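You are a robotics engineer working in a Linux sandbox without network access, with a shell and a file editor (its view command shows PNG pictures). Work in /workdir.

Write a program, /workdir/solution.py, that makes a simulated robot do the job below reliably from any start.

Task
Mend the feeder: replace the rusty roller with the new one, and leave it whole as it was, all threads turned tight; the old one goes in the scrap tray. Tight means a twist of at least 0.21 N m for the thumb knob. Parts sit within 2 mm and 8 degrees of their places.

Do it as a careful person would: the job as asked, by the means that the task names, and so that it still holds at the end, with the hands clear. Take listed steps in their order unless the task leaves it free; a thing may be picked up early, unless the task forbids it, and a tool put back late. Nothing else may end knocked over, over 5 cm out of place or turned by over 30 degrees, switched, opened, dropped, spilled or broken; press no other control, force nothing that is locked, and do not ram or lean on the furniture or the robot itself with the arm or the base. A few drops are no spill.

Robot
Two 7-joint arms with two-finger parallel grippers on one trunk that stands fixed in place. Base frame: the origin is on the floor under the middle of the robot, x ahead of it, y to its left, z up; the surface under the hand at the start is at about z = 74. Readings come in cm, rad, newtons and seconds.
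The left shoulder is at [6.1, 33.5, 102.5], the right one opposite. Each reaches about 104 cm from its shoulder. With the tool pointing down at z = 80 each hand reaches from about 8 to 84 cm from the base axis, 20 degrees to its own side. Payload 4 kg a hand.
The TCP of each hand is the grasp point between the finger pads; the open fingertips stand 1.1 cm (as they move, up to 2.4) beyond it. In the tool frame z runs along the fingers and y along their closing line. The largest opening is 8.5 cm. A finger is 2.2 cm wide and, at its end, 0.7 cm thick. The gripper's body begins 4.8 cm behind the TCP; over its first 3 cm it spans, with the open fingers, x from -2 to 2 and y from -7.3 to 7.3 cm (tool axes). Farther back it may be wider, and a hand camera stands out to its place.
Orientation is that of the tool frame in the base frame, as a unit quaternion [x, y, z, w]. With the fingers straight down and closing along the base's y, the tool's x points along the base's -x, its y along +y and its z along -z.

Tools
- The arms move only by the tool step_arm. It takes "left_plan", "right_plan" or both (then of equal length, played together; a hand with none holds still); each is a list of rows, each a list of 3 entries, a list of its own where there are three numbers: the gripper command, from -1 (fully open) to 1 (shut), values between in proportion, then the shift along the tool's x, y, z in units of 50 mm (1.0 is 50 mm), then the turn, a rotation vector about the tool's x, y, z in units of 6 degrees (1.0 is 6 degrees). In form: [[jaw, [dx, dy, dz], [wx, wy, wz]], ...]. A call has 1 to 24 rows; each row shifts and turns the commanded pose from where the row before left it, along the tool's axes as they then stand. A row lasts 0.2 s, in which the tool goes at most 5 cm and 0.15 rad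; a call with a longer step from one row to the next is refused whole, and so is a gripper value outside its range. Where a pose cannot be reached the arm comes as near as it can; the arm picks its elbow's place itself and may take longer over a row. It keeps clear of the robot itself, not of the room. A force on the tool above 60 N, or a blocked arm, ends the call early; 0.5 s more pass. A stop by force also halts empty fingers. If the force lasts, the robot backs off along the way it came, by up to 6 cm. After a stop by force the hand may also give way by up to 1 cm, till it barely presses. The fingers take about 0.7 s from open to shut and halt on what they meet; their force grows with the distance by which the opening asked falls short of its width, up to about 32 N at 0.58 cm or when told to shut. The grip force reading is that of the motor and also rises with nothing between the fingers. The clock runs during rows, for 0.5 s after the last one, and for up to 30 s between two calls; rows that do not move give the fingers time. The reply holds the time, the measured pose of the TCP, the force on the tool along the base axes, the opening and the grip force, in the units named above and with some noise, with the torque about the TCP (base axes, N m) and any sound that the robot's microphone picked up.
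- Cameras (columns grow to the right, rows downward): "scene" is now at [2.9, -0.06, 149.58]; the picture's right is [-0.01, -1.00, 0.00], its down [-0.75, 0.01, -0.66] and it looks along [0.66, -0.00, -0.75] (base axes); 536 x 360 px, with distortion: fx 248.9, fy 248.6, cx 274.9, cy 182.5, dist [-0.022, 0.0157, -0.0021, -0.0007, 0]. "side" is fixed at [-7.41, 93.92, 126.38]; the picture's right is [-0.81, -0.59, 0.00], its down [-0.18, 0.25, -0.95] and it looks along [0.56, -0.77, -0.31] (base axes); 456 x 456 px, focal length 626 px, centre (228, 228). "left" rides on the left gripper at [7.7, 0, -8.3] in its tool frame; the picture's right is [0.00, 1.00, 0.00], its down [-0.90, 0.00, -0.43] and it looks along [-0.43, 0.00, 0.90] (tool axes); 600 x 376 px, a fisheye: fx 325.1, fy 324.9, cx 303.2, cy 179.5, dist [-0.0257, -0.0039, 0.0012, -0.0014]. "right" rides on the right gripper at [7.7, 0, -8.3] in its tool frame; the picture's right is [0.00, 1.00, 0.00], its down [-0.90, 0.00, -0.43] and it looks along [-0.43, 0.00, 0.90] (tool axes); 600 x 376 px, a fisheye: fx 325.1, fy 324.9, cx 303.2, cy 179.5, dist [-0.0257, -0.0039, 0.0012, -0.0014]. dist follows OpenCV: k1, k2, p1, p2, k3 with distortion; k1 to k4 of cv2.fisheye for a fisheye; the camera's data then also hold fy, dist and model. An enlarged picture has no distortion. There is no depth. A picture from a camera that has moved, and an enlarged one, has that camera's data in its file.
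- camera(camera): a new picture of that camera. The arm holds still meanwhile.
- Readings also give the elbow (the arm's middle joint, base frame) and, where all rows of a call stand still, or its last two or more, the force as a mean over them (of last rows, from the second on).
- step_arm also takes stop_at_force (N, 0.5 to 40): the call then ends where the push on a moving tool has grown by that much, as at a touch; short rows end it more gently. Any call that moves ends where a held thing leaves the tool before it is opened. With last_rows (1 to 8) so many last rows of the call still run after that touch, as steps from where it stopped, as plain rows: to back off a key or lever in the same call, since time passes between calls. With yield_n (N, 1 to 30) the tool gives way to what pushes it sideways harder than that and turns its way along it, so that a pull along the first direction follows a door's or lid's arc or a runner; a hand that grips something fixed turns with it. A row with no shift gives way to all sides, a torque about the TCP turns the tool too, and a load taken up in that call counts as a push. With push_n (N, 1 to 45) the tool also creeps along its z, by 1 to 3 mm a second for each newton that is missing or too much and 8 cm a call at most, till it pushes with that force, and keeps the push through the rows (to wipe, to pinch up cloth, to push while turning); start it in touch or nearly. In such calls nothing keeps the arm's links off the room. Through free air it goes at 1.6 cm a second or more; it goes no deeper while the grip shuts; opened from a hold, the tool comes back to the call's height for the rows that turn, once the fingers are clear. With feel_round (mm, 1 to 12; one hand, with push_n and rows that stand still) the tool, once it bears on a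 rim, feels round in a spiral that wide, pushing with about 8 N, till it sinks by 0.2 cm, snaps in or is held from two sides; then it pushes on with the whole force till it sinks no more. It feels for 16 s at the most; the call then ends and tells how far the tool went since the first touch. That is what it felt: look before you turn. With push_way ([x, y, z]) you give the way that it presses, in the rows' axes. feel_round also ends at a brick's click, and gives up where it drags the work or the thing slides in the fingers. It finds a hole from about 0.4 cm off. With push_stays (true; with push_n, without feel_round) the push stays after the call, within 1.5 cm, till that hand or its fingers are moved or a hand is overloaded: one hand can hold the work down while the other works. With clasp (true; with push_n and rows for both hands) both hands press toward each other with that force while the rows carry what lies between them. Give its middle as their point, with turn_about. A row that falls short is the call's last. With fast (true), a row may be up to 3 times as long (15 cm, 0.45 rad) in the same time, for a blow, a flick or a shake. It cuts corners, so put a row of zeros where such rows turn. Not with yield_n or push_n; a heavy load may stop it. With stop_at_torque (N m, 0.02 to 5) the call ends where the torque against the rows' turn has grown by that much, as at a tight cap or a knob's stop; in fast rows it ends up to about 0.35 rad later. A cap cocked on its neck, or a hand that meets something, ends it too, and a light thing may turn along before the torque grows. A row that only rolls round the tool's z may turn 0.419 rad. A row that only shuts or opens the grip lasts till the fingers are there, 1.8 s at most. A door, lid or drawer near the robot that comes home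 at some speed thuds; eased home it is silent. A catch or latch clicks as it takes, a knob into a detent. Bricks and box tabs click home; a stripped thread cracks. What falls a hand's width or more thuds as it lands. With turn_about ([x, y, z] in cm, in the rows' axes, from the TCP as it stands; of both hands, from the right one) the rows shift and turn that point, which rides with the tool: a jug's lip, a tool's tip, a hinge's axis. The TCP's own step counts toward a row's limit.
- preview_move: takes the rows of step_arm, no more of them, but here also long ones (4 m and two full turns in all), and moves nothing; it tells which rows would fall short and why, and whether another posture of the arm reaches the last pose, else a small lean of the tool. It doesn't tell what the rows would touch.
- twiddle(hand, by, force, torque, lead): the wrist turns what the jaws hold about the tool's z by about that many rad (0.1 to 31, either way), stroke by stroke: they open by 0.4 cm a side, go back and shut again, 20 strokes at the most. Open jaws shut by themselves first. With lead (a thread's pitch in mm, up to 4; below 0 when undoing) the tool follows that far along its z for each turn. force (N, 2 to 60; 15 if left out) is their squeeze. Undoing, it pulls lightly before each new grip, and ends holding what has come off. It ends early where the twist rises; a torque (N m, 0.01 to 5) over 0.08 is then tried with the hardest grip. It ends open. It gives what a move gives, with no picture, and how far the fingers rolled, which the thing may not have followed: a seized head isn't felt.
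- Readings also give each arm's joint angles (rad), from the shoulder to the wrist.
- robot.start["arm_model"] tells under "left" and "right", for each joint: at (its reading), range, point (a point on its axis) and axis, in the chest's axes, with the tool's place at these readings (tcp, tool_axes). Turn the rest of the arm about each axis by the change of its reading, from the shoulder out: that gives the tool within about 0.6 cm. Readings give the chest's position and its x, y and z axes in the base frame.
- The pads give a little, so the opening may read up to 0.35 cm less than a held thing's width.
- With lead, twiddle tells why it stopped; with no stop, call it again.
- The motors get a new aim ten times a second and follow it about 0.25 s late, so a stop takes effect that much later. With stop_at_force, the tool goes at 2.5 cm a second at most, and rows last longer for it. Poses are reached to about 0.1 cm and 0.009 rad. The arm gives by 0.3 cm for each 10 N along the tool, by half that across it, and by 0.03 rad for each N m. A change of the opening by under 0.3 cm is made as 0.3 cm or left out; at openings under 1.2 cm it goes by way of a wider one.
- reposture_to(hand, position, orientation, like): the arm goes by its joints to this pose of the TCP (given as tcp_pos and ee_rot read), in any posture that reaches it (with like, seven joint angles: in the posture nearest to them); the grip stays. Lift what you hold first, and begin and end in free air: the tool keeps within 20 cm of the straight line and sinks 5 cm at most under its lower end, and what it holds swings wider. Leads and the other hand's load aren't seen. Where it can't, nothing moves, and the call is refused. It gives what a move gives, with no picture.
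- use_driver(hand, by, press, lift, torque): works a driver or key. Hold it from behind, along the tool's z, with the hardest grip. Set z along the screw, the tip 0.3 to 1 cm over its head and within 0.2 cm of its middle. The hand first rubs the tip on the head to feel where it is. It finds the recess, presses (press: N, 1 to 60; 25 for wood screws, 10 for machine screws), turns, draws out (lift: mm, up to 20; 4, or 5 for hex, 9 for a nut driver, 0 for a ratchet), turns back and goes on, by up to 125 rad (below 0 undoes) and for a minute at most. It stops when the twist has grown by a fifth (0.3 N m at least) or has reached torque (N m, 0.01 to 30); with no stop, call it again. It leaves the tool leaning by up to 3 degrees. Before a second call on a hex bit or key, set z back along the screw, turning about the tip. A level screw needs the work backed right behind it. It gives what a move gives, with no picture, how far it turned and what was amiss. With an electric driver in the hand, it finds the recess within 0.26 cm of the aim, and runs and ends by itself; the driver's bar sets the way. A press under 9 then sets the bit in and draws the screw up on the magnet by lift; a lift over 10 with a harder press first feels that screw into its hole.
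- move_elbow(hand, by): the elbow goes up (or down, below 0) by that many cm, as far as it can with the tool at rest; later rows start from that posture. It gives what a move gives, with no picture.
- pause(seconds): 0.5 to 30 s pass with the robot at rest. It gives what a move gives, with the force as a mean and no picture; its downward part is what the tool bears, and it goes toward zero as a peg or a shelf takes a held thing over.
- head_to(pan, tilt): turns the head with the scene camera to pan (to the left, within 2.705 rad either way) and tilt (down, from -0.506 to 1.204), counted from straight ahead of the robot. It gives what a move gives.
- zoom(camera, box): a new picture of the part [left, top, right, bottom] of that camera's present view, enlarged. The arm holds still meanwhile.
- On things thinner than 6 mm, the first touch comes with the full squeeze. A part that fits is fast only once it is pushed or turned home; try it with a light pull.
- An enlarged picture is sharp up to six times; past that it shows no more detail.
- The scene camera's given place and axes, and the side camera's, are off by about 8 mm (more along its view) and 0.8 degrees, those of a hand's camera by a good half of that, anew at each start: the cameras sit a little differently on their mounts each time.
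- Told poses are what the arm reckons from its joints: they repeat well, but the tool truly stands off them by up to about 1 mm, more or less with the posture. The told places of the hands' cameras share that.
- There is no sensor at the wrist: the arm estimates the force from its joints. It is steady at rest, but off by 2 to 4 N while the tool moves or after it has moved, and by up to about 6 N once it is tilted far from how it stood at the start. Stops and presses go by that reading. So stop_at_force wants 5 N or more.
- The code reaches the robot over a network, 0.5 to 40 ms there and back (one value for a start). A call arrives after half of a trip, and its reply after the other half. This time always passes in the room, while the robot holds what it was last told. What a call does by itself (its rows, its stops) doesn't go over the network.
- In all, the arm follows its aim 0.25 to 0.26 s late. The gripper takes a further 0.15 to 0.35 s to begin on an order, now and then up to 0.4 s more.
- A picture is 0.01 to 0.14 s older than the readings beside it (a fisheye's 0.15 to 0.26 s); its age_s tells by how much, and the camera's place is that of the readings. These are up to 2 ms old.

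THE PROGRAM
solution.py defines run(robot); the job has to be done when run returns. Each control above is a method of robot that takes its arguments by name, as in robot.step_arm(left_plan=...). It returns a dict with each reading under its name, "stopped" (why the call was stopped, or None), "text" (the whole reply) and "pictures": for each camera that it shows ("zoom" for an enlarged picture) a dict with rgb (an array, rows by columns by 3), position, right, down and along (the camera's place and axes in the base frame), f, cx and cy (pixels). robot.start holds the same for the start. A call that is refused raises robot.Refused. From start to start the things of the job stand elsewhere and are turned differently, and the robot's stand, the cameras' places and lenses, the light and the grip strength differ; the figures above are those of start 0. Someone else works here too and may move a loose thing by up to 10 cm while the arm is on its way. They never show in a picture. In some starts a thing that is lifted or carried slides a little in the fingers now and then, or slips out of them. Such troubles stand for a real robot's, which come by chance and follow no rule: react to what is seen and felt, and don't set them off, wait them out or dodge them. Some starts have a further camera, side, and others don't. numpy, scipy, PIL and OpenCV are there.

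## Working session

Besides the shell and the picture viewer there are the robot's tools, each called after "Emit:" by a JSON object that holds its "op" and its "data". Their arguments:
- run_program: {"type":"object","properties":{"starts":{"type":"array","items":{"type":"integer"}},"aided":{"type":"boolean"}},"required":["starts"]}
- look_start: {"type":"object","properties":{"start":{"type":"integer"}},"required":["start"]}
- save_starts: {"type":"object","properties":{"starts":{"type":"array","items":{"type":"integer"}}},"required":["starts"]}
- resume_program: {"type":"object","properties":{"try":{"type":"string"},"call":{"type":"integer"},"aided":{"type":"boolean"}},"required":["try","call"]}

Start 0 reads:
clock: 0.0
left_tcp_pos: [43.2, 15.53, 112.22]
left_ee_rot: [0.001, 1.0, -0.001, -0.001]
left_ft_force: [0.2, -0.2, 0.3]
left_ft_torque: [0.02, 0.01, 0.0]
left_grip_width: 8.52
left_gripper_force: 0.0
left_joint angles: [0.15, 0.258, -0.391, 1.335, 0.096, 1.567, 2.613]
left_elbow: [16.39, 32.0, 143.19]
right_tcp_pos: [48.79, -24.01, 107.36]
right_ee_rot: [0.0, 1.0, -0.001, 0.001]
right_ft_force: [0.1, 0.1, -0.1]
right_ft_torque: [-0.01, 0.01, 0.0]
right_grip_width: 8.52
right_gripper_force: 0.0
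right_joint angles: [-0.489, 0.543, -1.196, 1.381, 0.504, 1.545, 2.477]
right_elbow: [24.31, -43.77, 138.8]
chest position: [0.0, 0.0, 102.48]
chest axes: [[1.0, 0.0004, 0.0], [-0.0004, 1.0, 0.0], [0.0, 0.0, 1.0]]
head pan, tilt: [-0.007, 0.85]
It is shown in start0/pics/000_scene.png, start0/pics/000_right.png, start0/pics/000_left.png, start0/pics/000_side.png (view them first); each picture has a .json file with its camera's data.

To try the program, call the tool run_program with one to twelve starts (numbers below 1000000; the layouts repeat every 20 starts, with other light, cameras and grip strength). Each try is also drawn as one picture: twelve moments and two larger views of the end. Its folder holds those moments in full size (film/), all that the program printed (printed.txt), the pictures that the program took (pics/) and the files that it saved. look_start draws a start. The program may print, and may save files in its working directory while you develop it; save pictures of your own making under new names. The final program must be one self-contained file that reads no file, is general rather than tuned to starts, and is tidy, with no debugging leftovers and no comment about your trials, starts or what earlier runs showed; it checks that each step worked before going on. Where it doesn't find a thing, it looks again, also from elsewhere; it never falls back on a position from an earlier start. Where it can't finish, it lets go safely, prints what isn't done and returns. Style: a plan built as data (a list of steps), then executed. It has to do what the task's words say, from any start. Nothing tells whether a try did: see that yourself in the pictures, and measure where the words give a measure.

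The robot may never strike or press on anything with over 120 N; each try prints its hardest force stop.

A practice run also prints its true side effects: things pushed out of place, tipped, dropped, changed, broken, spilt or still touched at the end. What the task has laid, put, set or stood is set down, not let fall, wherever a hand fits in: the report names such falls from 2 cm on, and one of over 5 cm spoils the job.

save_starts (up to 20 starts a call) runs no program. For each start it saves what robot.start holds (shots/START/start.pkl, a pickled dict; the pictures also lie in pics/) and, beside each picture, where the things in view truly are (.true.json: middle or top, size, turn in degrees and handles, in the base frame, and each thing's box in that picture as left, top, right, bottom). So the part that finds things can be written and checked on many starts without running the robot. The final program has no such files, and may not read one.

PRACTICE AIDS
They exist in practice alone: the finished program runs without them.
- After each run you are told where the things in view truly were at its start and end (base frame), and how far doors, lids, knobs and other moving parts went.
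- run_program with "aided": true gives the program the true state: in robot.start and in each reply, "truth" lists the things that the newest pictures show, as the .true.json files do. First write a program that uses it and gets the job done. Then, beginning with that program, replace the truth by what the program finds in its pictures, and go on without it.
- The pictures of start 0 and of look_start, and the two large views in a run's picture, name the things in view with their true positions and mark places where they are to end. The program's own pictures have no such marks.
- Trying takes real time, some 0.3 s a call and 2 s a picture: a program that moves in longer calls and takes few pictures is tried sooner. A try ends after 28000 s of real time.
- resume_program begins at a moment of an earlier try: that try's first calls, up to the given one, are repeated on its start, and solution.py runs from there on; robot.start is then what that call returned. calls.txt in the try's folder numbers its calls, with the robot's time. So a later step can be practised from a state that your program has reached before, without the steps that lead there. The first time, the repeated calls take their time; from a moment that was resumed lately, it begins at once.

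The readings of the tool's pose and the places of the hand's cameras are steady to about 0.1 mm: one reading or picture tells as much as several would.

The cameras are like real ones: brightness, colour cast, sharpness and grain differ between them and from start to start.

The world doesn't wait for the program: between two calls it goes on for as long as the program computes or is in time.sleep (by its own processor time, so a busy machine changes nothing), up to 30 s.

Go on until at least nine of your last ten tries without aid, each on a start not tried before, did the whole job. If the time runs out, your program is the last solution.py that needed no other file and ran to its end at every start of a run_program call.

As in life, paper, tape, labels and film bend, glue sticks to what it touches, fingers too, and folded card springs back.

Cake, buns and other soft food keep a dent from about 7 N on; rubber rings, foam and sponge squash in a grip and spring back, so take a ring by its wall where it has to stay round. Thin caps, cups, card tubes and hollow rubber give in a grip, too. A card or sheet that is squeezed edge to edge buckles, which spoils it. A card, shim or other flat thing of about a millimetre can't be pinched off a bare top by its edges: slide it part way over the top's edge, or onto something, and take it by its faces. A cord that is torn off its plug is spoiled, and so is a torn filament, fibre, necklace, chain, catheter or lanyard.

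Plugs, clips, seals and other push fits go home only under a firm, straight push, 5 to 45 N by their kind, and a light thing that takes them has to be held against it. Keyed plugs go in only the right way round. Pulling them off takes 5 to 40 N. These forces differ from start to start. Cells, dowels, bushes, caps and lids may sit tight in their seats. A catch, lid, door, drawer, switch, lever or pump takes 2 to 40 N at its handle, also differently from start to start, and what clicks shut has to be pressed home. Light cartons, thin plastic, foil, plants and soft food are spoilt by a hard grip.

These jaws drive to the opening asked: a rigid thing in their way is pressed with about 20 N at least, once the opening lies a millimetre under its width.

```bash
cd /workdir && ls -laR . | head -50 && cat start0/pics/*.json && nproc && free -g && python3 -c "import sys, cv2, numpy, scipy; print(sys.version, cv2.__version__, numpy.__version__, scipy.__version__)"
```

```text
.:
total 16
drwxr-xr-x  4 agent agent 4096 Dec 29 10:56 .
drwxr-xr-x 22 root  root  4096 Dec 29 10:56 ..
drwxr-xr-x  2 agent agent 4096 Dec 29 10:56 pics
drwxr-xr-x  3 agent agent 4096 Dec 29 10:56 start0

./pics:
total 8
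drwxr-xr-x 2 agent agent 4096 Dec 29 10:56 .
drwxr-xr-x 4 agent agent 4096 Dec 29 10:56 ..

./start0:
total 12
drwxr-xr-x 3 agent agent 4096 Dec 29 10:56 .
drwxr-xr-x 4 agent agent 4096 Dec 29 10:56 ..
drwxr-xr-x 2 agent agent 4096 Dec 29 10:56 pics

./start0/pics:
total 1080
drwxr-xr-x 2 agent agent   4096 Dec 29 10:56 .
drwxr-xr-x 3 agent agent   4096 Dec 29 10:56 ..
-rw-r--r-- 1 agent agent    270 Jan  1  1970 000_left.json
-rw-r--r-- 1 agent agent 261287 Jan  1  1970 000_left.png
-rw-r--r-- 1 agent agent    271 Jan  1  1970 000_right.json
-rw-r--r-- 1 agent agent 269903 Jan  1  1970 000_right.png
-rw-r--r-- 1 agent agent    271 Jan  1  1970 000_scene.json
-rw-r--r-- 1 agent agent 266995 Jan  1  1970 000_scene.png
-rw-r--r-- 1 agent agent    195 Jan  1  1970 000_side.json
-rw-r--r-- 1 agent agent 277906 Jan  1  1970 000_side.png
{"position": [35.53, 15.43, 120.57], "right": [0.0015, 1.0, -0.0009], "down": [0.903, -0.001, 0.4295], "along": [0.4295, -0.0014, -0.903], "f": 325.1, "cx": 303.2, "cy": 179.5, "fy": 324.9, "dist": [-0.0257, -0.0039, 0.0012, -0.0014], "model": "fisheye", "age_s": 0.239}{"position": [41.06, -24.06, 115.66], "right": [0.0008, 1.0, -0.0017], "down": [0.9018, -0.0, 0.4323], "along": [0.4323, -0.0018, -0.9018], "f": 325.1, "cx": 303.2, "cy": 179.5, "fy": 324.9, "dist": [-0.0257, -0.0039, 0.0012, -0.0014], "model": "fisheye", "age_s": 0.162}{"position": [2.9, -0.06, 149.58], "right": [-0.0069, -1.0, 0.0], "down": [-0.7514, 0.0052, -0.6598], "along": [0.6598, -0.0045, -0.7514], "f": 248.9, "cx": 274.9, "cy": 182.5, "fy": 248.6, "dist": [-0.022, 0.0157, -0.0021, -0.0007, 0], "model": "radial", "age_s": 0.017}{"position": [-7.41, 93.92, 126.38], "right": [-0.8103, -0.5859, 0.0], "down": [-0.1822, 0.252, -0.9504], "along": [0.5569, -0.7702, -0.311], "f":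 626.4, "cx": 228.0, "cy": 228.0, "age_s": 0.049}2
               total        used        free      shared  buff/cache   available
Mem:               3           0           3           0           0           3
Swap:              0           0           0
3.13.15 (main, Aug  5 2026, 12:25:43) [GCC 15.3.0] 4.12.0 2.3.5 1.16.1
```

View /workdir/start0/pics/000_scene.png

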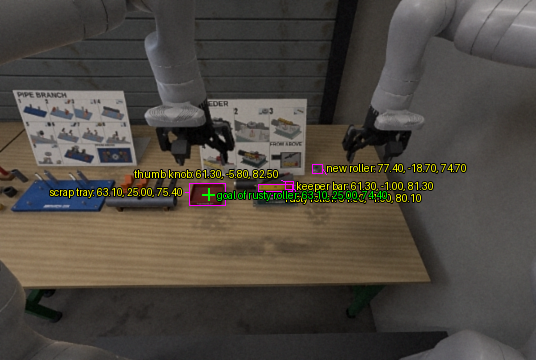

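View /workdir/start0/pics/000_right.png

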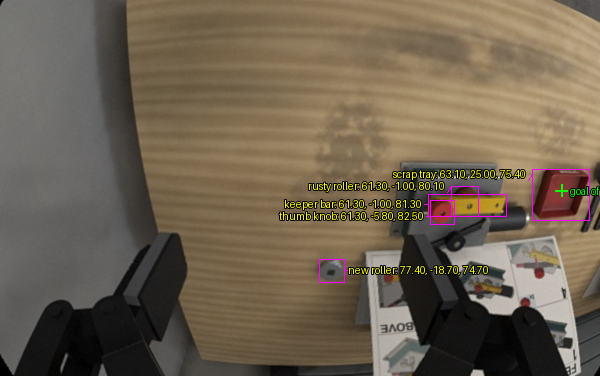

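View /workdir/start0/pics/000_left.png

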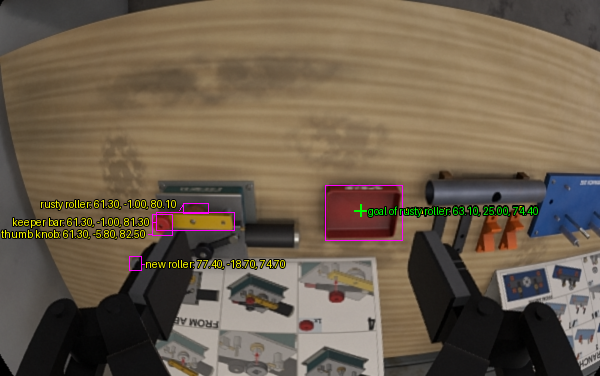

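View /workdir/start0/pics/000_side.png

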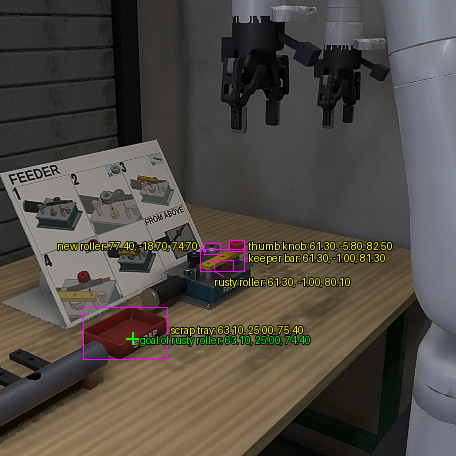

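Emit:
{"op": "save_starts", "data": {"starts": [0,1,2,3,4,5,6,7,8,9,10,11,12,13,14,15,16,17,18,19]}}

```text
shots/0: start.pkl, pics/000_scene.true.json, pics/000_right.true.json, pics/000_left.true.json, pics/000_side.true.json
shots/1: start.pkl, pics/000_scene.true.json, pics/000_right.true.json, pics/000_left.true.json, pics/000_side.true.json
shots/2: start.pkl, pics/000_scene.true.json, pics/000_right.true.json, pics/000_left.true.json, pics/000_side.true.json
shots/3: start.pkl, pics/000_scene.true.json, pics/000_right.true.json, pics/000_left.true.json, pics/000_side.true.json
shots/4: start.pkl, pics/000_scene.true.json, pics/000_right.true.json, pics/000_left.true.json, pics/000_side.true.json
shots/5: start.pkl, pics/000_scene.true.json, pics/000_right.true.json, pics/000_left.true.json, pics/000_side.true.json
shots/6: start.pkl, pics/000_scene.true.json, pics/000_right.true.json, pics/000_left.true.json, pics/000_side.true.json
shots/7: start.pkl, pics/000_scene.true.json, pics/000_right.true.json, pics/000_left.true.json, pics/000_side.true.json
shots/8: start.pkl, pics/000_scene.true.json, pics/000_right.true.json, pics/000_left.true.json, pics/000_side.true.json
shots/9: start.pkl, pics/000_scene.true.json, pics/000_right.true.json, pics/000_left.true.json, pics/000_side.true.json
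shots/10: start.pkl, pics/000_scene.true.json, pics/000_right.true.json, pics/000_left.true.json, pics/000_side.true.json
shots/11: start.pkl, pics/000_scene.true.json, pics/000_right.true.json, pics/000_left.true.json, pics/000_side.true.json
shots/12: start.pkl, pics/000_scene.true.json, pics/000_right.true.json, pics/000_left.true.json, pics/000_side.true.json
shots/13: start.pkl, pics/000_scene.true.json, pics/000_right.true.json, pics/000_left.true.json, pics/000_side.true.json
shots/14: start.pkl, pics/000_scene.true.json, pics/000_right.true.json, pics/000_left.true.json, pics/000_side.true.json
shots/15: start.pkl, pics/000_scene.true.json, pics/000_right.true.json, pics/000_left.true.json, pics/000_side.true.json
shots/16: start.pkl, pics/000_scene.true.json, pics/000_right.true.json, pics/000_left.true.json, pics/000_side.true.json
shots/17: start.pkl, pics/000_scene.true.json, pics/000_right.true.json, pics/000_left.true.json, pics/000_side.true.json
shots/18: start.pkl, pics/000_scene.true.json, pics/000_right.true.json, pics/000_left.true.json, pics/000_side.true.json
shots/19: start.pkl, pics/000_scene.true.json, pics/000_right.true.json, pics/000_left.true.json, pics/000_side.true.json
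```

```bash
cd /workdir && ls shots/0 shots/0/pics && cat shots/0/pics/000_scene.true.json && echo && cat shots/0/pics/000_right.true.json && python3 -c "
import pickle
d=pickle.load(open('shots/0/start.pkl','rb'))
for k,v in d.items():
    if k=='pictures':
        for c,p in v.items(): print(c,{a:(b if a!='rgb' else b.shape) for a,b in p.items()})
    else: print(k,repr(v))
"
```

```text
shots/0:
pics
start.pkl

shots/0/pics:
000_left.json
000_left.png
000_left.true.json
000_right.json
000_right.png
000_right.true.json
000_scene.json
000_scene.png
000_scene.true.json
000_side.json
000_side.png
000_side.true.json
{"time_s": 0.0, "things": [{"name": "new roller", "centre": [77.4, -18.7, 74.7], "size": [4.0, 4.0, 1.4], "yaw": 84.0, "tilt": 0, "foot_top_z": [74.0, 75.4], "box": [312, 164, 322, 173]}, {"name": "keeper bar", "centre": [61.3, -1.0, 81.3], "size": [12.0, 2.4, 0.8], "yaw": -90.0, "tilt": 0, "foot_top_z": [80.9, 81.7], "box": [258, 184, 292, 191]}, {"name": "thumb knob", "centre": [61.3, -5.8, 82.5], "size": [3.0, 3.0, 1.6], "yaw": -90.0, "tilt": 0, "foot_top_z": [81.7, 83.3], "box": [285, 181, 293, 189]}, {"name": "rusty roller", "centre": [61.3, -1.0, 80.1], "size": [4.0, 4.0, 1.4], "yaw": -90.0, "tilt": 0, "foot_top_z": [79.4, 80.8], "box": [270, 191, 281, 195]}, {"name": "scrap tray", "top": [63.1, 25.0, 74.4], "size": [11.0, 8.0], "yaw": -90.0}, {"name": "scrap tray", "centre": [63.1, 25.0, 75.4], "size": [12.0, 9.0, 2.8], "yaw": -90.0, "tilt": 0, "foot_top_z": [74.0, 76.8], "box": [189, 183, 225, 205]}]}
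{"time_s": 0.0, "things": [{"name": "new roller", "centre": [77.4, -18.7, 74.7], "size": [4.0, 4.0, 1.4], "yaw": 84.0, "tilt": 0, "foot_top_z": [74.0, 75.4], "box": [319, 259, 344, 282]}, {"name": "keeper bar", "centre": [61.3, -1.0, 81.3], "size": [12.0, 2.4, 0.8], "yaw": -90.0, "tilt": 0, "foot_top_z": [80.9, 81.7], "box": [428, 194, 506, 216]}, {"name": "thumb knob", "centre": [61.3, -5.8, 82.5], "size": [3.0, 3.0, 1.6], "yaw": -90.0, "tilt": 0, "foot_top_z": [81.7, 83.3], "box": [430, 200, 454, 224]}, {"name": "rusty roller", "centre": [61.3, -1.0, 80.1], "size": [4.0, 4.0, 1.4], "yaw": -90.0, "tilt": 0, "foot_top_z": [79.4, 80.8], "box": [451, 186, 478, 216]}, {"name": "scrap tray", "top": [63.1, 25.0, 74.4], "size": [11.0, 8.0], "yaw": -90.0}, {"name": "scrap tray", "centre": [63.1, 25.0, 75.4], "size": [12.0, 9.0, 2.8], "yaw": -90.0, "tilt": 0, "foot_top_z": [74.0, 76.8], "box": [532, 169, 589, 220]}]}stopped None
text 'clock: 0.0\nleft_tcp_pos: [43.2, 15.53, 112.22]\nleft_ee_rot: [0.001, 1.0, -0.001, -0.001]\nleft_ft_force: [0.2, -0.2, 0.3]\nleft_ft_torque: [0.02, 0.01, 0.0]\nleft_grip_width: 8.52\nleft_gripper_force: 0.0\nleft_joint angles: [0.15, 0.258, -0.391, 1.335, 0.096, 1.567, 2.613]\nleft_elbow: [16.39, 32.0, 143.19]\nright_tcp_pos: [48.79, -24.01, 107.36]\nright_ee_rot: [0.0, 1.0, -0.001, 0.001]\nright_ft_force: [0.1, 0.1, -0.1]\nright_ft_torque: [-0.01, 0.01, 0.0]\nright_grip_width: 8.52\nright_gripper_force: 0.0\nright_joint angles: [-0.489, 0.543, -1.196, 1.381, 0.504, 1.545, 2.477]\nright_elbow: [24.31, -43.77, 138.8]\nchest position: [0.0, 0.0, 102.48]\nchest axes: [[1.0, 0.0004, 0.0], [-0.0004, 1.0, 0.0], [0.0, 0.0, 1.0]]\nhead pan, tilt: [-0.007, 0.85]'
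clock 0.0
left_tcp_pos [43.2, 15.53, 112.22]
left_ee_rot [0.001, 1.0, -0.001, -0.001]
left_ft_force [0.2, -0.2, 0.3]
left_ft_torque [0.02, 0.01, 0.0]
left_grip_width 8.52
left_gripper_force 0.0
left_joint angles [0.15, 0.258, -0.391, 1.335, 0.096, 1.567, 2.613]
left_elbow [16.39, 32.0, 143.19]
right_tcp_pos [48.79, -24.01, 107.36]
right_ee_rot [0.0, 1.0, -0.001, 0.001]
right_ft_force [0.1, 0.1, -0.1]
right_ft_torque [-0.01, 0.01, 0.0]
right_grip_width 8.52
right_gripper_force 0.0
right_joint angles [-0.489, 0.543, -1.196, 1.381, 0.504, 1.545, 2.477]
right_elbow [24.31, -43.77, 138.8]
chest position [0.0, 0.0, 102.48]
chest axes [[1.0, 0.0004, 0.0], [-0.0004, 1.0, 0.0], [0.0, 0.0, 1.0]]
head pan, tilt [-0.007, 0.85]
scene {'position': array([ 2.9000e+00, -6.0000e-02,  1.4958e+02]), 'right': array([-0.0069, -1.    ,  0.    ]), 'down': array([-0.7514,  0.0052, -0.6598]), 'along': array([ 0.6598, -0.0045, -0.7514]), 'f': 248.9, 'cx': 274.9, 'cy': 182.5, 'fy': 248.6, 'dist': array([-0.022 ,  0.0157, -0.0021, -0.0007,  0.    ]), 'model': 'radial', 'age_s': 0.017, 'rgb': (360, 536, 3)}
right {'position': array([ 41.06, -24.06, 115.66]), 'right': array([ 8.0e-04,  1.0e+00, -1.7e-03]), 'down': array([ 0.9018, -0.    ,  0.4323]), 'along': array([ 0.4323, -0.0018, -0.9018]), 'f': 325.1, 'cx': 303.2, 'cy': 179.5, 'fy': 324.9, 'dist': array([-0.0257, -0.0039,  0.0012, -0.0014]), 'model': 'fisheye', 'age_s': 0.162, 'rgb': (376, 600, 3)}
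left {'position': array([ 35.53,  15.43, 120.57]), 'right': array([ 1.5e-03,  1.0e+00, -9.0e-04]), 'down': array([ 0.903 , -0.001 ,  0.4295]), 'along': array([ 0.4295, -0.0014, -0.903 ]), 'f': 325.1, 'cx': 303.2, 'cy': 179.5, 'fy': 324.9, 'dist': array([-0.0257, -0.0039,  0.0012, -0.0014]), 'model': 'fisheye', 'age_s': 0.239, 'rgb': (376, 600, 3)}
side {'position': array([ -7.41,  93.92, 126.38]), 'right': array([-0.8103, -0.5859,  0.    ]), 'down': array([-0.1822,  0.252 , -0.9504]), 'along': array([ 0.5569, -0.7702, -0.311 ]), 'f': 626.4, 'cx': 228.0, 'cy': 228.0, 'age_s': 0.049, 'rgb': (456, 456, 3)}
arm_model {'left': {'at': [0.15062, 0.25761, -0.39078, 1.33588, 0.09582, 1.56731, 2.61293], 'range': [[-3.05433, 3.05433], [-2.19911, 2.19911], [-3.05433, 3.05433], [0.03491, 2.53073], [-3.05433, 3.05433], [-2.04204, 2.04204], [-3.05433, 3.05433]], 'point': [[6.0, 33.0, -12.84], [6.08, 33.53, 0.0], [11.47, 33.36, 20.34], [16.45, 32.01, 40.75], [34.11, 20.92, 40.73], [43.24, 15.55, 40.69], [43.22, 15.52, 23.94]], 'axis': [[0.0, 0.0, -1.0], [0.1501, 0.9887, 0.0], [0.2518, -0.0382, 0.967], [0.5029, 0.8589, -0.097], [0.8628, -0.5056, -0.0039], [0.5056, 0.8628, -0.0014], [-0.0011, -0.001, -1.0]], 'slides': [False, False, False, False, False, False, False], 'tcp': [43.2, 15.5, 9.74], 'tool_axes': [[-1.0, 0.0014, 0.0011], [0.0014, 1.0, -0.001], [-0.0011, -0.001, -1.0]]}, 'right': {'at': [-0.48834, 0.54332, -1.19468, 1.38125, 0.50475, 1.54497, 2.47715], 'range': [[-3.05433, 3.05433], [-2.19911, 2.19911], [-3.05433, 3.05433], [0.03491, 2.53073], [-3.05433, 3.05433], [-2.04204, 2.04204], [-3.05433, 3.05433]], 'point': [[6.0, -33.0, -12.84], [5.75, -33.47, 0.0], [15.05, -39.14, 18.01], [24.32, -43.8, 36.32], [40.39, -30.51, 36.11], [48.72, -23.97, 35.84], [48.75, -23.99, 19.09]], 'axis':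 [[0.0, 0.0, 1.0], [0.4692, 0.8831, 0.0], [-0.4565, 0.2426, -0.856], [-0.5308, 0.6979, 0.4808], [-0.7872, -0.6161, 0.0252], [-0.6164, 0.7874, -0.0029], [-0.0024, 0.0019, 1.0]], 'slides': [False, False, False, False, False, False, False], 'tcp': [48.78, -24.02, 4.89], 'tool_axes': [[-1.0, 0.0002, -0.0024], [0.0003, 1.0, -0.0019], [0.0024, -0.0019, -1.0]]}}
```

```bash
cd /workdir && python3 -c "
import pickle,json,glob
for s in range(20):
    d=pickle.load(open(f'shots/{s}/start.pkl','rb'))
    T={}
    for f in glob.glob(f'shots/{s}/pics/*.true.json'):
        j=json.load(open(f))
        for t in (j if isinstance(j,list) else j.get('things',j)):
            T[t['name']]=t
    print(s,list(d['pictures']),d['left_tcp_pos'],d['right_tcp_pos'],d['chest position'] if 'chest position' in d else '')
    for k,t in T.items(): print('    ',{a:b for a,b in t.items() if a!='box'})
" | head -150
```

```text
0 ['scene', 'right', 'left', 'side'] [43.2, 15.53, 112.22] [48.79, -24.01, 107.36] [0.0, 0.0, 102.48]
     {'name': 'new roller', 'centre': [77.4, -18.7, 74.7], 'size': [4.0, 4.0, 1.4], 'yaw': 84.0, 'tilt': 0, 'foot_top_z': [74.0, 75.4]}
     {'name': 'keeper bar', 'centre': [61.3, -1.0, 81.3], 'size': [12.0, 2.4, 0.8], 'yaw': -90.0, 'tilt': 0, 'foot_top_z': [80.9, 81.7]}
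     {'name': 'thumb knob', 'centre': [61.3, -5.8, 82.5], 'size': [3.0, 3.0, 1.6], 'yaw': -90.0, 'tilt': 0, 'foot_top_z': [81.7, 83.3]}
     {'name': 'rusty roller', 'centre': [61.3, -1.0, 80.1], 'size': [4.0, 4.0, 1.4], 'yaw': -90.0, 'tilt': 0, 'foot_top_z': [79.4, 80.8]}
     {'name': 'scrap tray', 'centre': [63.1, 25.0, 75.4], 'size': [12.0, 9.0, 2.8], 'yaw': -90.0, 'tilt': 0, 'foot_top_z': [74.0, 76.8]}
1 ['scene', 'right', 'left', 'side'] [44.45, 11.61, 104.86] [41.04, -20.75, 110.69] [-0.01, -0.01, 102.48]
     {'name': 'new roller', 'centre': [66.5, -28.0, 74.7], 'size': [4.0, 4.0, 1.4], 'yaw': -153.0, 'tilt': 0, 'foot_top_z': [74.0, 75.4]}
     {'name': 'keeper bar', 'centre': [56.3, -11.0, 81.3], 'size': [12.0, 2.4, 0.8], 'yaw': -90.0, 'tilt': 0, 'foot_top_z': [80.9, 81.7]}
     {'name': 'thumb knob', 'centre': [56.3, -15.8, 82.5], 'size': [3.0, 3.0, 1.6], 'yaw': -90.0, 'tilt': 0, 'foot_top_z': [81.7, 83.3]}
     {'name': 'rusty roller', 'centre': [56.3, -11.0, 80.1], 'size': [4.0, 4.0, 1.4], 'yaw': -90.0, 'tilt': 0, 'foot_top_z': [79.4, 80.8]}
     {'name': 'scrap tray', 'centre': [58.1, 15.0, 75.4], 'size': [12.0, 9.0, 2.8], 'yaw': -90.0, 'tilt': 0, 'foot_top_z': [74.0, 76.8]}
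     {'name': 'drilled pipe', 'centre': [53.6, 37.5, 77.4], 'size': [24.0, 4.2, 4.2], 'yaw': -90.0, 'tilt': 0, 'foot_top_z': [75.3, 79.5]}
     {'name': 'clamp strap', 'centre': [64.0, 35.5, 74.5], 'size': [2.2, 9.1, 1.0], 'yaw': -90.0, 'tilt': 0, 'foot_top_z': [74.0, 75.0]}
     {'name': 'leaflet', 'centre': [79.8, -0.4, 87.3], 'size': [42.0, 19.3, 26.5], 'yaw': -85.0, 'tilt': 0, 'foot_top_z': [74.0, 100.5]}
2 ['scene', 'right', 'left', 'side'] [45.14, 8.39, 112.31] [43.85, -32.12, 105.21] [0.01, -0.0, 102.47]
     {'name': 'new roller', 'centre': [37.8, -29.2, 74.7], 'size': [4.0, 4.0, 1.4], 'yaw': 97.0, 'tilt': 0, 'foot_top_z': [74.0, 75.4]}
     {'name': 'keeper bar', 'centre': [56.3, -11.0, 81.3], 'size': [12.0, 2.4, 0.8], 'yaw': -90.0, 'tilt': 0, 'foot_top_z': [80.9, 81.7]}
     {'name': 'thumb knob', 'centre': [56.3, -15.8, 82.5], 'size': [3.0, 3.0, 1.6], 'yaw': -90.0, 'tilt': 0, 'foot_top_z': [81.7, 83.3]}
     {'name': 'rusty roller', 'centre': [56.3, -11.0, 80.1], 'size': [4.0, 4.0, 1.4], 'yaw': -90.0, 'tilt': 0, 'foot_top_z': [79.4, 80.8]}
     {'name': 'scrap tray', 'centre': [58.1, 15.0, 75.4], 'size': [12.0, 9.0, 2.8], 'yaw': -90.0, 'tilt': 0, 'foot_top_z': [74.0, 76.8]}
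3 ['scene', 'right', 'left', 'side'] [37.53, 2.43, 102.08] [46.6, -40.65, 104.91] [0.02, -0.0, 102.49]
     {'name': 'new roller', 'centre': [46.7, -29.8, 74.7], 'size': [4.0, 4.0, 1.4], 'yaw': -7.0, 'tilt': 0, 'foot_top_z': [74.0, 75.4]}
     {'name': 'keeper bar', 'centre': [56.3, -16.0, 81.3], 'size': [12.0, 2.4, 0.8], 'yaw': -90.0, 'tilt': 0, 'foot_top_z': [80.9, 81.7]}
     {'name': 'thumb knob', 'centre': [56.3, -20.8, 82.5], 'size': [3.0, 3.0, 1.6], 'yaw': -90.0, 'tilt': 0, 'foot_top_z': [81.7, 83.3]}
     {'name': 'rusty roller', 'centre': [56.3, -16.0, 80.1], 'size': [4.0, 4.0, 1.4], 'yaw': -90.0, 'tilt': 0, 'foot_top_z': [79.4, 80.8]}
     {'name': 'scrap tray', 'centre': [58.1, 10.0, 75.4], 'size': [12.0, 9.0, 2.8], 'yaw': -90.0, 'tilt': 0, 'foot_top_z': [74.0, 76.8]}
     {'name': 'drilled pipe', 'centre': [53.6, 32.5, 77.4], 'size': [24.0, 4.2, 4.2], 'yaw': -90.0, 'tilt': 0, 'foot_top_z': [75.3, 79.5]}
     {'name': 'clamp strap', 'centre': [64.0, 25.0, 74.5], 'size': [2.2, 9.1, 1.0], 'yaw': -90.0, 'tilt': 0, 'foot_top_z': [74.0, 75.0]}
4 ['scene', 'right', 'left', 'side'] [42.99, 16.46, 111.58] [41.66, -19.4, 107.04] [-0.0, 0.0, 102.47]
     {'name': 'new roller', 'centre': [58.6, -20.7, 74.7], 'size': [4.0, 4.0, 1.4], 'yaw': 150.0, 'tilt': 0, 'foot_top_z': [74.0, 75.4]}
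     {'name': 'keeper bar', 'centre': [51.3, -6.0, 81.3], 'size': [12.0, 2.4, 0.8], 'yaw': -90.0, 'tilt': 0, 'foot_top_z': [80.9, 81.7]}
     {'name': 'thumb knob', 'centre': [51.3, -10.8, 82.5], 'size': [3.0, 3.0, 1.6], 'yaw': -90.0, 'tilt': 0, 'foot_top_z': [81.7, 83.3]}
     {'name': 'rusty roller', 'centre': [51.3, -6.0, 80.1], 'size': [4.0, 4.0, 1.4], 'yaw': -90.0, 'tilt': 0, 'foot_top_z': [79.4, 80.8]}
     {'name': 'scrap tray', 'centre': [53.1, 20.0, 75.4], 'size': [12.0, 9.0, 2.8], 'yaw': -90.0, 'tilt': 0, 'foot_top_z': [74.0, 76.8]}
     {'name': 'drilled pipe', 'centre': [48.6, 42.5, 77.4], 'size': [24.0, 4.2, 4.2], 'yaw': -90.0, 'tilt': 0, 'foot_top_z': [75.3, 79.5]}
     {'name': 'clamp strap', 'centre': [59.0, 35.0, 74.5], 'size': [2.2, 9.1, 1.0], 'yaw': -90.0, 'tilt': 0, 'foot_top_z': [74.0, 75.0]}
5 ['scene', 'right', 'left', 'side'] [37.33, 4.47, 103.65] [43.57, -32.47, 111.86] [0.0, -0.0, 102.46]
     {'name': 'new roller', 'centre': [57.9, -26.5, 74.7], 'size': [4.0, 4.0, 1.4], 'yaw': 154.0, 'tilt': 0, 'foot_top_z': [74.0, 75.4]}
     {'name': 'keeper bar', 'centre': [61.3, -16.0, 81.3], 'size': [12.0, 2.4, 0.8], 'yaw': -90.0, 'tilt': 0, 'foot_top_z': [80.9, 81.7]}
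     {'name': 'thumb knob', 'centre': [61.3, -20.8, 82.5], 'size': [3.0, 3.0, 1.6], 'yaw': -90.0, 'tilt': 0, 'foot_top_z': [81.7, 83.3]}
     {'name': 'rusty roller', 'centre': [61.3, -16.0, 80.1], 'size': [4.0, 4.0, 1.4], 'yaw': -90.0, 'tilt': 0, 'foot_top_z': [79.4, 80.8]}
     {'name': 'scrap tray', 'centre': [63.1, 10.0, 75.4], 'size': [12.0, 9.0, 2.8], 'yaw': -90.0, 'tilt': 0, 'foot_top_z': [74.0, 76.8]}
     {'name': 'drilled pipe', 'centre': [58.6, 32.5, 77.4], 'size': [24.0, 4.2, 4.2], 'yaw': -90.0, 'tilt': 0, 'foot_top_z': [75.3, 79.5]}
6 ['scene', 'right', 'left', 'side'] [47.86, 25.66, 106.1] [51.81, -16.41, 102.04] [0.01, -0.01, 102.46]
     {'name': 'new roller', 'centre': [73.6, -14.6, 74.7], 'size': [4.0, 4.0, 1.4], 'yaw': -88.0, 'tilt': 0, 'foot_top_z': [74.0, 75.4]}
     {'name': 'keeper bar', 'centre': [66.3, -1.0, 81.3], 'size': [12.0, 2.4, 0.8], 'yaw': -90.0, 'tilt': 0, 'foot_top_z': [80.9, 81.7]}
     {'name': 'thumb knob', 'centre': [66.3, -5.8, 82.5], 'size': [3.0, 3.0, 1.6], 'yaw': -90.0, 'tilt': 0, 'foot_top_z': [81.7, 83.3]}
     {'name': 'rusty roller', 'centre': [66.3, -1.0, 80.1], 'size': [4.0, 4.0, 1.4], 'yaw': -90.0, 'tilt': 0, 'foot_top_z': [79.4, 80.8]}
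     {'name': 'scrap tray', 'centre': [68.1, 25.0, 75.4], 'size': [12.0, 9.0, 2.8], 'yaw': -90.0, 'tilt': 0, 'foot_top_z': [74.0, 76.8]}
     {'name': 'drilled pipe', 'centre': [63.6, 47.5, 77.4], 'size': [24.0, 4.2, 4.2], 'yaw': -90.0, 'tilt': 0, 'foot_top_z': [75.3, 79.5]}
     {'name': 'clamp strap', 'centre': [74.0, 40.0, 74.5], 'size': [2.2, 9.1, 1.0], 'yaw': -90.0, 'tilt': 0, 'foot_top_z': [74.0, 75.0]}
7 ['scene', 'right', 'left', 'side'] [52.0, 15.58, 102.12] [44.17, -31.72, 105.33] [-0.02, -0.0, 102.48]
     {'name': 'new roller', 'centre': [56.4, -27.4, 74.7], 'size': [4.0, 4.0, 1.4], 'yaw': -23.0, 'tilt': 0, 'foot_top_z': [74.0, 75.4]}
     {'name': 'keeper bar', 'centre': [61.3, -11.0, 81.3], 'size': [12.0, 2.4, 0.8], 'yaw': -90.0, 'tilt': 0, 'foot_top_z': [80.9, 81.7]}
     {'name': 'thumb knob', 'centre': [61.3, -15.8, 82.5], 'size': [3.0, 3.0, 1.6], 'yaw': -90.0, 'tilt': 0, 'foot_top_z': [81.7, 83.3]}
     {'name': 'rusty roller', 'centre': [61.3, -11.0, 80.1], 'size': [4.0, 4.0, 1.4], 'yaw': -90.0, 'tilt': 0, 'foot_top_z': [79.4, 80.8]}
     {'name': 'scrap tray', 'centre': [63.1, 15.0, 75.4], 'size': [12.0, 9.0, 2.8], 'yaw': -90.0, 'tilt': 0, 'foot_top_z': [74.0, 76.8]}
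     {'name': 'drilled pipe', 'centre': [58.6, 37.5, 77.4], 'size': [24.0, 4.2, 4.2], 'yaw': -90.0, 'tilt': 0, 'foot_top_z': [75.3, 79.5]}
     {'name': 'clamp strap', 'centre': [69.0, 35.5, 74.5], 'size': [2.2, 9.1, 1.0], 'yaw': -90.0, 'tilt': 0, 'foot_top_z': [74.0, 75.0]}
     {'name': 'vee block', 'centre': [69.1, 41.5, 75.7], 'size': [2.4, 9.2, 3.4], 'yaw': -90.0, 'tilt': 0, 'foot_top_z': [74.0, 77.4]}
8 ['scene', 'right', 'left', 'side'] [44.68, 11.19, 104.15] [48.08, -25.32, 103.62] [-0.0, 0.01, 102.48]
     {'name': 'new roller', 'centre': [74.3, -32.6, 74.7], 'size': [4.0, 4.0, 1.4], 'yaw': -162.0, 'tilt': 0, 'foot_top_z': [74.0, 75.4]}
     {'name': 'keeper bar', 'centre': [66.3, -11.0, 81.3], 'size': [12.0, 2.4, 0.8], 'yaw': -90.0, 'tilt': 0, 'foot_top_z': [80.9, 81.7]}
     {'name': 'thumb knob', 'centre': [66.3, -15.8, 82.5], 'size': [3.0, 3.0, 1.6], 'yaw': -90.0, 'tilt': 0, 'foot_top_z': [81.7, 83.3]}
     {'name': 'rusty roller', 'centre': [66.3, -11.0, 80.1], 'size': [4.0, 4.0, 1.4], 'yaw': -90.0, 'tilt': 0, 'foot_top_z': [79.4, 80.8]}
     {'name': 'scrap tray', 'centre': [68.1, 15.0, 75.4], 'size': [12.0, 9.0, 2.8], 'yaw': -90.0, 'tilt': 0, 'foot_top_z': [74.0, 76.8]}
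     {'name': 'drilled pipe', 'centre': [63.6, 37.5, 77.4], 'size': [24.0, 4.2, 4.2], 'yaw': -90.0, 'tilt': 0, 'foot_top_z': [75.3, 79.5]}
9 ['scene', 'right', 'left', 'side'] [51.79, 16.51, 104.04] [47.65, -26.17, 104.7] [-0.0, -0.01, 102.48]
     {'name': 'new roller', 'centre': [34.2, -17.9, 74.7], 'size': [4.0, 4.0, 1.4], 'yaw': -55.0, 'tilt': 0, 'foot_top_z': [74.0, 75.4]}
     {'name': 'keeper bar', 'centre': [51.3, -11.0, 81.3], 'size': [12.0, 2.4, 0.8], 'yaw': -90.0, 'tilt': 0, 'foot_top_z': [80.9, 81.7]}
     {'name': 'thumb knob', 'centre': [51.3, -15.8, 82.5], 'size': [3.0, 3.0, 1.6], 'yaw': -90.0, 'tilt': 0, 'foot_top_z': [81.7, 83.3]}
     {'name': 'rusty roller', 'centre': [51.3, -11.0, 80.1], 'size': [4.0, 4.0, 1.4], 'yaw': -90.0, 'tilt': 0, 'foot_top_z': [79.4, 80.8]}
     {'name': 'scrap tray', 'centre': [53.1, 15.0, 75.4], 'size': [12.0, 9.0, 2.8], 'yaw': -90.0, 'tilt': 0, 'foot_top_z': [74.0, 76.8]}
     {'name': 'clamp strap', 'centre': [59.0, 35.5, 74.5], 'size': [2.2, 9.1, 1.0], 'yaw': -90.0, 'tilt': 0, 'foot_top_z': [74.0, 75.0]}
     {'name': 'drilled pipe', 'centre': [48.6, 37.5, 77.4], 'size': [24.0, 4.2, 4.2], 'yaw': -90.0, 'tilt': 0, 'foot_top_z': [75.3, 79.5]}
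     {'name': 'leaflet', 'centre': [79.0, 1.2, 87.3], 'size': [42.0, 19.3, 26.5], 'yaw': -106.0, 'tilt': 0, 'foot_top_z': [74.0, 100.5]}
     {'name': 'vee block', 'centre': [59.1, 47.5, 75.7], 'size': [2.4, 9.2, 3.4], 'yaw': -90.0, 'tilt': 0, 'foot_top_z': [74.0, 77.4]}
10 ['scene', 'right', 'left', 'side'] [51.37, 17.68, 103.4] [49.13, -23.24, 103.28] [-0.01, 0.01, 102.5]
     {'name': 'new roller', 'centre': [67.0, -14.7, 74.7], 'size': [4.0, 4.0, 1.4], 'yaw': -165.0, 'tilt': 0, 'foot_top_z': [74.0, 75.4]}
     {'name': 'keeper bar', 'centre': [56.3, -1.0, 81.3], 'size': [12.0, 2.4, 0.8], 'yaw': -90.0, 'tilt': 0, 'foot_top_z': [80.9, 81.7]}
     {'name': 'thumb knob', 'centre': [56.3, -5.8, 82.5], 'size': [3.0, 3.0, 1.6], 'yaw': -90.0, 'tilt': 0, 'foot_top_z': [81.7, 83.3]}
     {'name': 'rusty roller', 'centre': [56.3, -1.0, 80.1], 'size': [4.0, 4.0, 1.4], 'yaw': -90.0, 'tilt': 0, 'foot_top_z': [79.4, 80.8]}
     {'name': 'scrap tray', 'centre': [46.5, 0.5, 75.4], 'size': [12.0, 9.0, 2.8], 'yaw': -109.0, 'tilt': 0, 'foot_top_z': [74.0, 76.8]}
     {'name': 'clamp strap', 'centre': [64.0, 45.5, 74.5], 'size': [2.2, 9.1, 1.0], 'yaw': -90.0, 'tilt': 0, 'foot_top_z': [74.0, 75.0]}
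     {'name': 'drilled pipe', 'centre': [53.6, 47.5, 77.4], 'size': [24.0, 4.2, 4.2], 'yaw': -90.0, 'tilt': 0, 'foot_top_z': [75.3, 79.5]}
     {'name': 'leaflet', 'centre': [88.5, 3.4, 87.3], 'size': [42.0, 19.3, 26.5], 'yaw': -102.0, 'tilt': 0, 'foot_top_z': [74.0, 100.5]}
11 ['scene', 'right', 'left', 'side'] [43.98, 13.39, 110.42] [42.01, -18.8, 109.73] [-0.01, 0.01, 102.47]
     {'name': 'new roller', 'centre': [56.0, -27.1, 74.7], 'size': [4.0, 4.0, 1.4], 'yaw': 155.0, 'tilt': 0, 'foot_top_z': [74.0, 75.4]}
     {'name': 'keeper bar', 'centre': [51.3, -1.0, 81.3], 'size': [12.0, 2.4, 0.8], 'yaw': -90.0, 'tilt': 0, 'foot_top_z': [80.9, 81.7]}
     {'name': 'thumb knob', 'centre': [51.3, -5.8, 82.5], 'size': [3.0, 3.0, 1.6], 'yaw': -90.0, 'tilt': 0, 'foot_top_z': [81.7, 83.3]}
     {'name': 'rusty roller', 'centre': [51.3, -1.0, 80.1], 'size': [4.0, 4.0, 1.4], 'yaw': -90.0, 'tilt': 0, 'foot_top_z': [79.4, 80.8]}
     {'name': 'scrap tray', 'centre': [53.1, 25.0, 75.4], 'size': [12.0, 9.0, 2.8], 'yaw': -90.0, 'tilt': 0, 'foot_top_z': [74.0, 76.8]}
     {'name': 'leaflet', 'centre': [75.0, -2.6, 87.3], 'size': [42.0, 19.3, 26.5], 'yaw': -89.0, 'tilt': 0, 'foot_top_z': [74.0, 100.5]}
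12 ['scene', 'right', 'left', 'side'] [42.32, 18.08, 107.57] [42.11, -18.38, 110.9] [-0.0, -0.02, 102.49]
     {'name': 'new roller', 'centre': [48.1, -22.6, 74.7], 'size': [4.0, 4.0, 1.4], 'yaw': -118.0, 'tilt': 0, 'foot_top_z': [74.0, 75.4]}
     {'name': 'keeper bar', 'centre': [51.3, -1.0, 81.3], 'size': [12.0, 2.4, 0.8], 'yaw': -90.0, 'tilt': 0, 'foot_top_z': [80.9, 81.7]}
     {'name': 'thumb knob', 'centre': [51.3, -5.8, 82.5], 'size': [3.0, 3.0, 1.6], 'yaw': -90.0, 'tilt': 0, 'foot_top_z': [81.7, 83.3]}
     {'name': 'rusty roller', 'centre': [51.3, -1.0, 80.1], 'size': [4.0, 4.0, 1.4], 'yaw': -90.0, 'tilt': 0, 'foot_top_z': [79.4, 80.8]}
     {'name': 'scrap tray', 'centre': [53.1, 25.0, 75.4], 'size': [12.0, 9.0, 2.8], 'yaw': -90.0, 'tilt': 0, 'foot_top_z': [74.0, 76.8]}
     {'name': 'leaflet', 'centre': [74.0, 6.4, 87.3], 'size': [42.0, 19.3, 26.5], 'yaw': -91.0, 'tilt': 0, 'foot_top_z': [74.0, 100.5]}
     {'name': 'drilled pipe', 'centre': [48.6, 47.5, 77.4], 'size': [24.0, 4.2, 4.2], 'yaw': -90.0, 'tilt': 0, 'foot_top_z': [75.3, 79.5]}
     {'name': 'clamp strap', 'centre': [59.0, 40.0, 74.5], 'size': [2.2, 9.1, 1.0], 'yaw': -90.0, 'tilt': 0, 'foot_top_z': [74.0, 75.0]}
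13 ['scene', 'right', 'left', 'side'] [43.53, 14.84, 105.32] [46.86, -27.45, 103.04] [0.01, -0.0, 102.5]
     {'name': 'new roller', 'centre': [43.3, -20.4, 74.7], 'size': [4.0, 4.0, 1.4], 'yaw': -73.0, 'tilt': 0, 'foot_top_z': [74.0, 75.4]}
     {'name': 'keeper bar', 'centre': [56.3, -6.0, 81.3], 'size': [12.0, 2.4, 0.8], 'yaw': -90.0, 'tilt': 0, 'foot_top_z': [80.9, 81.7]}
     {'name': 'thumb knob', 'centre': [56.3, -10.8, 82.5], 'size': [3.0, 3.0, 1.6], 'yaw': -90.0, 'tilt': 0, 'foot_top_z': [81.7, 83.3]}
     {'name': 'rusty roller', 'centre': [56.3, -6.0, 80.1], 'size': [4.0, 4.0, 1.4], 'yaw': -90.0, 'tilt': 0, 'foot_top_z': [79.4, 80.8]}
     {'name': 'scrap tray', 'centre': [58.1, 20.0, 75.4], 'size': [12.0, 9.0, 2.8], 'yaw': -90.0, 'tilt': 0, 'foot_top_z': [74.0, 76.8]}
     {'name': 'drilled pipe', 'centre': [53.6, 42.5, 77.4], 'size': [24.0, 4.2, 4.2], 'yaw': -90.0, 'tilt': 0, 'foot_top_z': [75.3, 79.5]}
     {'name': 'clamp strap', 'centre': [64.0, 35.0, 74.5], 'size': [2.2, 9.1, 1.0], 'yaw': -90.0, 'tilt': 0, 'foot_top_z': [74.0, 75.0]}
14 ['scene', 'right', 'left', 'side'] [54.0, 6.17, 111.89] [46.46, -42.09, 103.2] [0.0, -0.01, 102.5]
     {'name': 'new roller', 'centre': [55.0, -30.6, 74.7], 'size': [4.0, 4.0, 1.4], 'yaw': -58.0, 'tilt': 0, 'foot_top_z': [74.0, 75.4]}
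     {'name': 'keeper bar', 'centre': [56.3, -16.0, 81.3], 'size': [12.0, 2.4, 0.8], 'yaw': -90.0, 'tilt': 0, 'foot_top_z': [80.9, 81.7]}
     {'name': 'thumb knob', 'centre': [56.3, -20.8, 82.5], 'size': [3.0, 3.0, 1.6], 'yaw': -90.0, 'tilt': 0, 'foot_top_z': [81.7, 83.3]}
     {'name': 'rusty roller', 'centre': [56.3, -16.0, 80.1], 'size': [4.0, 4.0, 1.4], 'yaw': -90.0, 'tilt': 0, 'foot_top_z': [79.4, 80.8]}
     {'name': 'scrap tray', 'centre': [58.1, 10.0, 75.4], 'size': [12.0, 9.0, 2.8], 'yaw': -90.0, 'tilt': 0, 'foot_top_z': [74.0, 76.8]}
     {'name': 'clamp strap', 'centre': [64.0, 25.0, 74.5], 'size': [2.2, 9.1, 1.0], 'yaw': -90.0, 'tilt': 0, 'foot_top_z': [74.0, 75.0]}
     {'name': 'drilled pipe', 'centre': [53.6, 32.5, 77.4], 'size': [24.0, 4.2, 4.2], 'yaw': -90.0, 'tilt': 0, 'foot_top_z': [75.3, 79.5]}
15 ['scene', 'right', 'left', 'side'] [43.64, 14.54, 106.75] [38.17, -25.65, 112.04] [0.01, 0.0, 102.46]
     {'name': 'new roller', 'centre': [39.0, -6.4, 74.7], 'size': [4.0, 4.0, 1.4], 'yaw': 109.0, 'tilt': 0, 'foot_top_z': [74.0, 75.4]}
     {'name': 'keeper bar', 'centre': [51.3, -11.0, 81.3], 'size': [12.0, 2.4, 0.8], 'yaw': -90.0, 'tilt': 0, 'foot_top_z': [80.9, 81.7]}
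     {'name': 'thumb knob', 'centre': [51.3, -15.8, 82.5], 'size': [3.0, 3.0, 1.6], 'yaw': -90.0, 'tilt': 0, 'foot_top_z': [81.7, 83.3]}
     {'name': 'rusty roller', 'centre': [51.3, -11.0, 80.1], 'size': [4.0, 4.0, 1.4], 'yaw': -90.0, 'tilt': 0, 'foot_top_z': [79.4, 80.8]}
     {'name': 'scrap tray', 'centre': [53.1, 15.0, 75.4], 'size': [12.0, 9.0, 2.8], 'yaw': -90.0, 'tilt': 0, 'foot_top_z': [74.0, 76.8]}
     {'name': 'drilled pipe', 'centre': [48.6, 37.5, 77.4], 'size': [24.0, 4.2, 4.2], 'yaw': -90.0, 'tilt': 0, 'foot_top_z': [75.3, 79.5]}
     {'name': 'clamp strap', 'centre': [59.0, 35.5, 74.5], 'size': [2.2, 9.1, 1.0], 'yaw': -90.0, 'tilt': 0, 'foot_top_z': [74.0, 75.0]}
     {'name': 'vee block', 'centre': [59.1, 41.5, 75.7], 'size': [2.4, 9.2, 3.4], 'yaw': -90.0, 'tilt': 0, 'foot_top_z': [74.0, 77.4]}
16 ['scene', 'right', 'left', 'side'] [44.55, 11.37, 108.43] [48.8, -23.96, 105.96] [-0.0, 0.0, 102.49]
     {'name': 'new roller', 'centre': [60.4, -8.4, 74.7], 'size': [4.0, 4.0, 1.4], 'yaw': -15.0, 'tilt': 0, 'foot_top_z': [74.0, 75.4]}
     {'name': 'keeper bar', 'centre': [66.3, -11.0, 81.3], 'size': [12.0, 2.4, 0.8], 'yaw': -90.0, 'tilt': 0, 'foot_top_z': [80.9, 81.7]}
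     {'name': 'thumb knob', 'centre': [66.3, -15.8, 82.5], 'size': [3.0, 3.0, 1.6], 'yaw': -90.0, 'tilt': 0, 'foot_top_z': [81.7, 83.3]}
     {'name': 'rusty roller', 'centre': [66.3, -11.0, 80.1], 'size': [4.0, 4.0, 1.4], 'yaw': -90.0, 'tilt': 0, 'foot_top_z': [79.4, 80.8]}
     {'name': 'scrap tray', 'centre': [68.1, 15.0, 75.4], 'size': [12.0, 9.0, 2.8], 'yaw': -90.0, 'tilt': 0, 'foot_top_z': [74.0, 76.8]}
     {'name': 'drilled pipe', 'centre': [63.6, 37.5, 77.4], 'size': [24.0, 4.2, 4.2], 'yaw': -90.0, 'tilt': 0, 'foot_top_z': [75.3, 79.5]}
17 ['scene', 'right', 'left', 'side'] [48.43, 24.65, 104.41] [42.76, -16.97, 107.02] [0.0, 0.02, 102.47]
     {'name': 'new roller', 'centre': [71.5, -14.2, 74.7], 'size': [4.0, 4.0, 1.4], 'yaw': -101.0, 'tilt': 0, 'foot_top_z': [74.0, 75.4]}
     {'name': 'keeper bar', 'centre': [61.3, -1.0, 81.3], 'size': [12.0, 2.4, 0.8], 'yaw': -90.0, 'tilt': 0, 'foot_top_z': [80.9, 81.7]}
     {'name': 'thumb knob', 'centre': [61.3, -5.8, 82.5], 'size': [3.0, 3.0, 1.6], 'yaw': -90.0, 'tilt': 0, 'foot_top_z': [81.7, 83.3]}
     {'name': 'rusty roller', 'centre': [61.3, -1.0, 80.1], 'size': [4.0, 4.0, 1.4], 'yaw': -90.0, 'tilt': 0, 'foot_top_z': [79.4, 80.8]}
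     {'name': 'scrap tray', 'centre': [63.1, 25.0, 75.4], 'size': [12.0, 9.0, 2.8], 'yaw': -90.0, 'tilt': 0, 'foot_top_z': [74.0, 76.8]}
     {'name': 'drilled pipe', 'centre': [58.6, 47.5, 77.4], 'size': [24.0, 4.2, 4.2], 'yaw': -90.0, 'tilt': 0, 'foot_top_z': [75.3, 79.5]}
     {'name': 'clamp strap', 'centre': [69.0, 45.5, 74.5], 'size': [2.2, 9.1, 1.0], 'yaw': -90.0, 'tilt': 0, 'foot_top_z': [74.0, 75.0]}
     {'name': 'vee block', 'centre': [69.1, 51.5, 75.7], 'size': [2.4, 9.2, 3.4], 'yaw': -90.0, 'tilt': 0, 'foot_top_z': [74.0, 77.4]}
18 ['scene', 'right', 'left', 'side'] [40.62, 21.56, 110.55] [43.17, -15.72, 111.43] [-0.02, 0.01, 102.49]
     {'name': 'new roller', 'centre': [77.4, -9.3, 74.7], 'size': [4.0, 4.0, 1.4], 'yaw': 59.0, 'tilt': 0, 'foot_top_z': [74.0, 75.4]}
     {'name': 'keeper bar', 'centre': [61.3, -1.0, 81.3], 'size': [12.0, 2.4, 0.8], 'yaw': -90.0, 'tilt': 0, 'foot_top_z': [80.9, 81.7]}
     {'name': 'thumb knob', 'centre': [61.3, -5.8, 82.5], 'size': [3.0, 3.0, 1.6], 'yaw': -90.0, 'tilt': 0, 'foot_top_z': [81.7, 83.3]}
     {'name': 'rusty roller', 'centre': [61.3, -1.0, 80.1], 'size': [4.0, 4.0, 1.4], 'yaw': -90.0, 'tilt': 0, 'foot_top_z': [79.4, 80.8]}
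     {'name': 'scrap tray', 'centre': [63.1, 25.0, 75.4], 'size': [12.0, 9.0, 2.8], 'yaw': -90.0, 'tilt': 0, 'foot_top_z': [74.0, 76.8]}
```

```bash
cd /workdir && mkdir -p v && python3 -c "
import pickle,json,glob,numpy as np,cv2
for part in range(2):
    ims=[]
    for s in range(part*10,part*10+10):
        d=pickle.load(open(f'shots/{s}/start.pkl','rb'))
        im=d['pictures']['scene']['rgb'][60:300,90:490].copy()
        cv2.putText(im,str(s),(5,20),0,0.7,(255,255,0),2)
        ims.append(im)
    ims+= [np.zeros_like(ims[0])]*2
    M=np.vstack([np.hstack(ims[i:i+4]) for i in range(0,12,4)])
    cv2.imwrite(f'v/scenes{part}.png',M[...,::-1])
"
```

```text
(no output)
```

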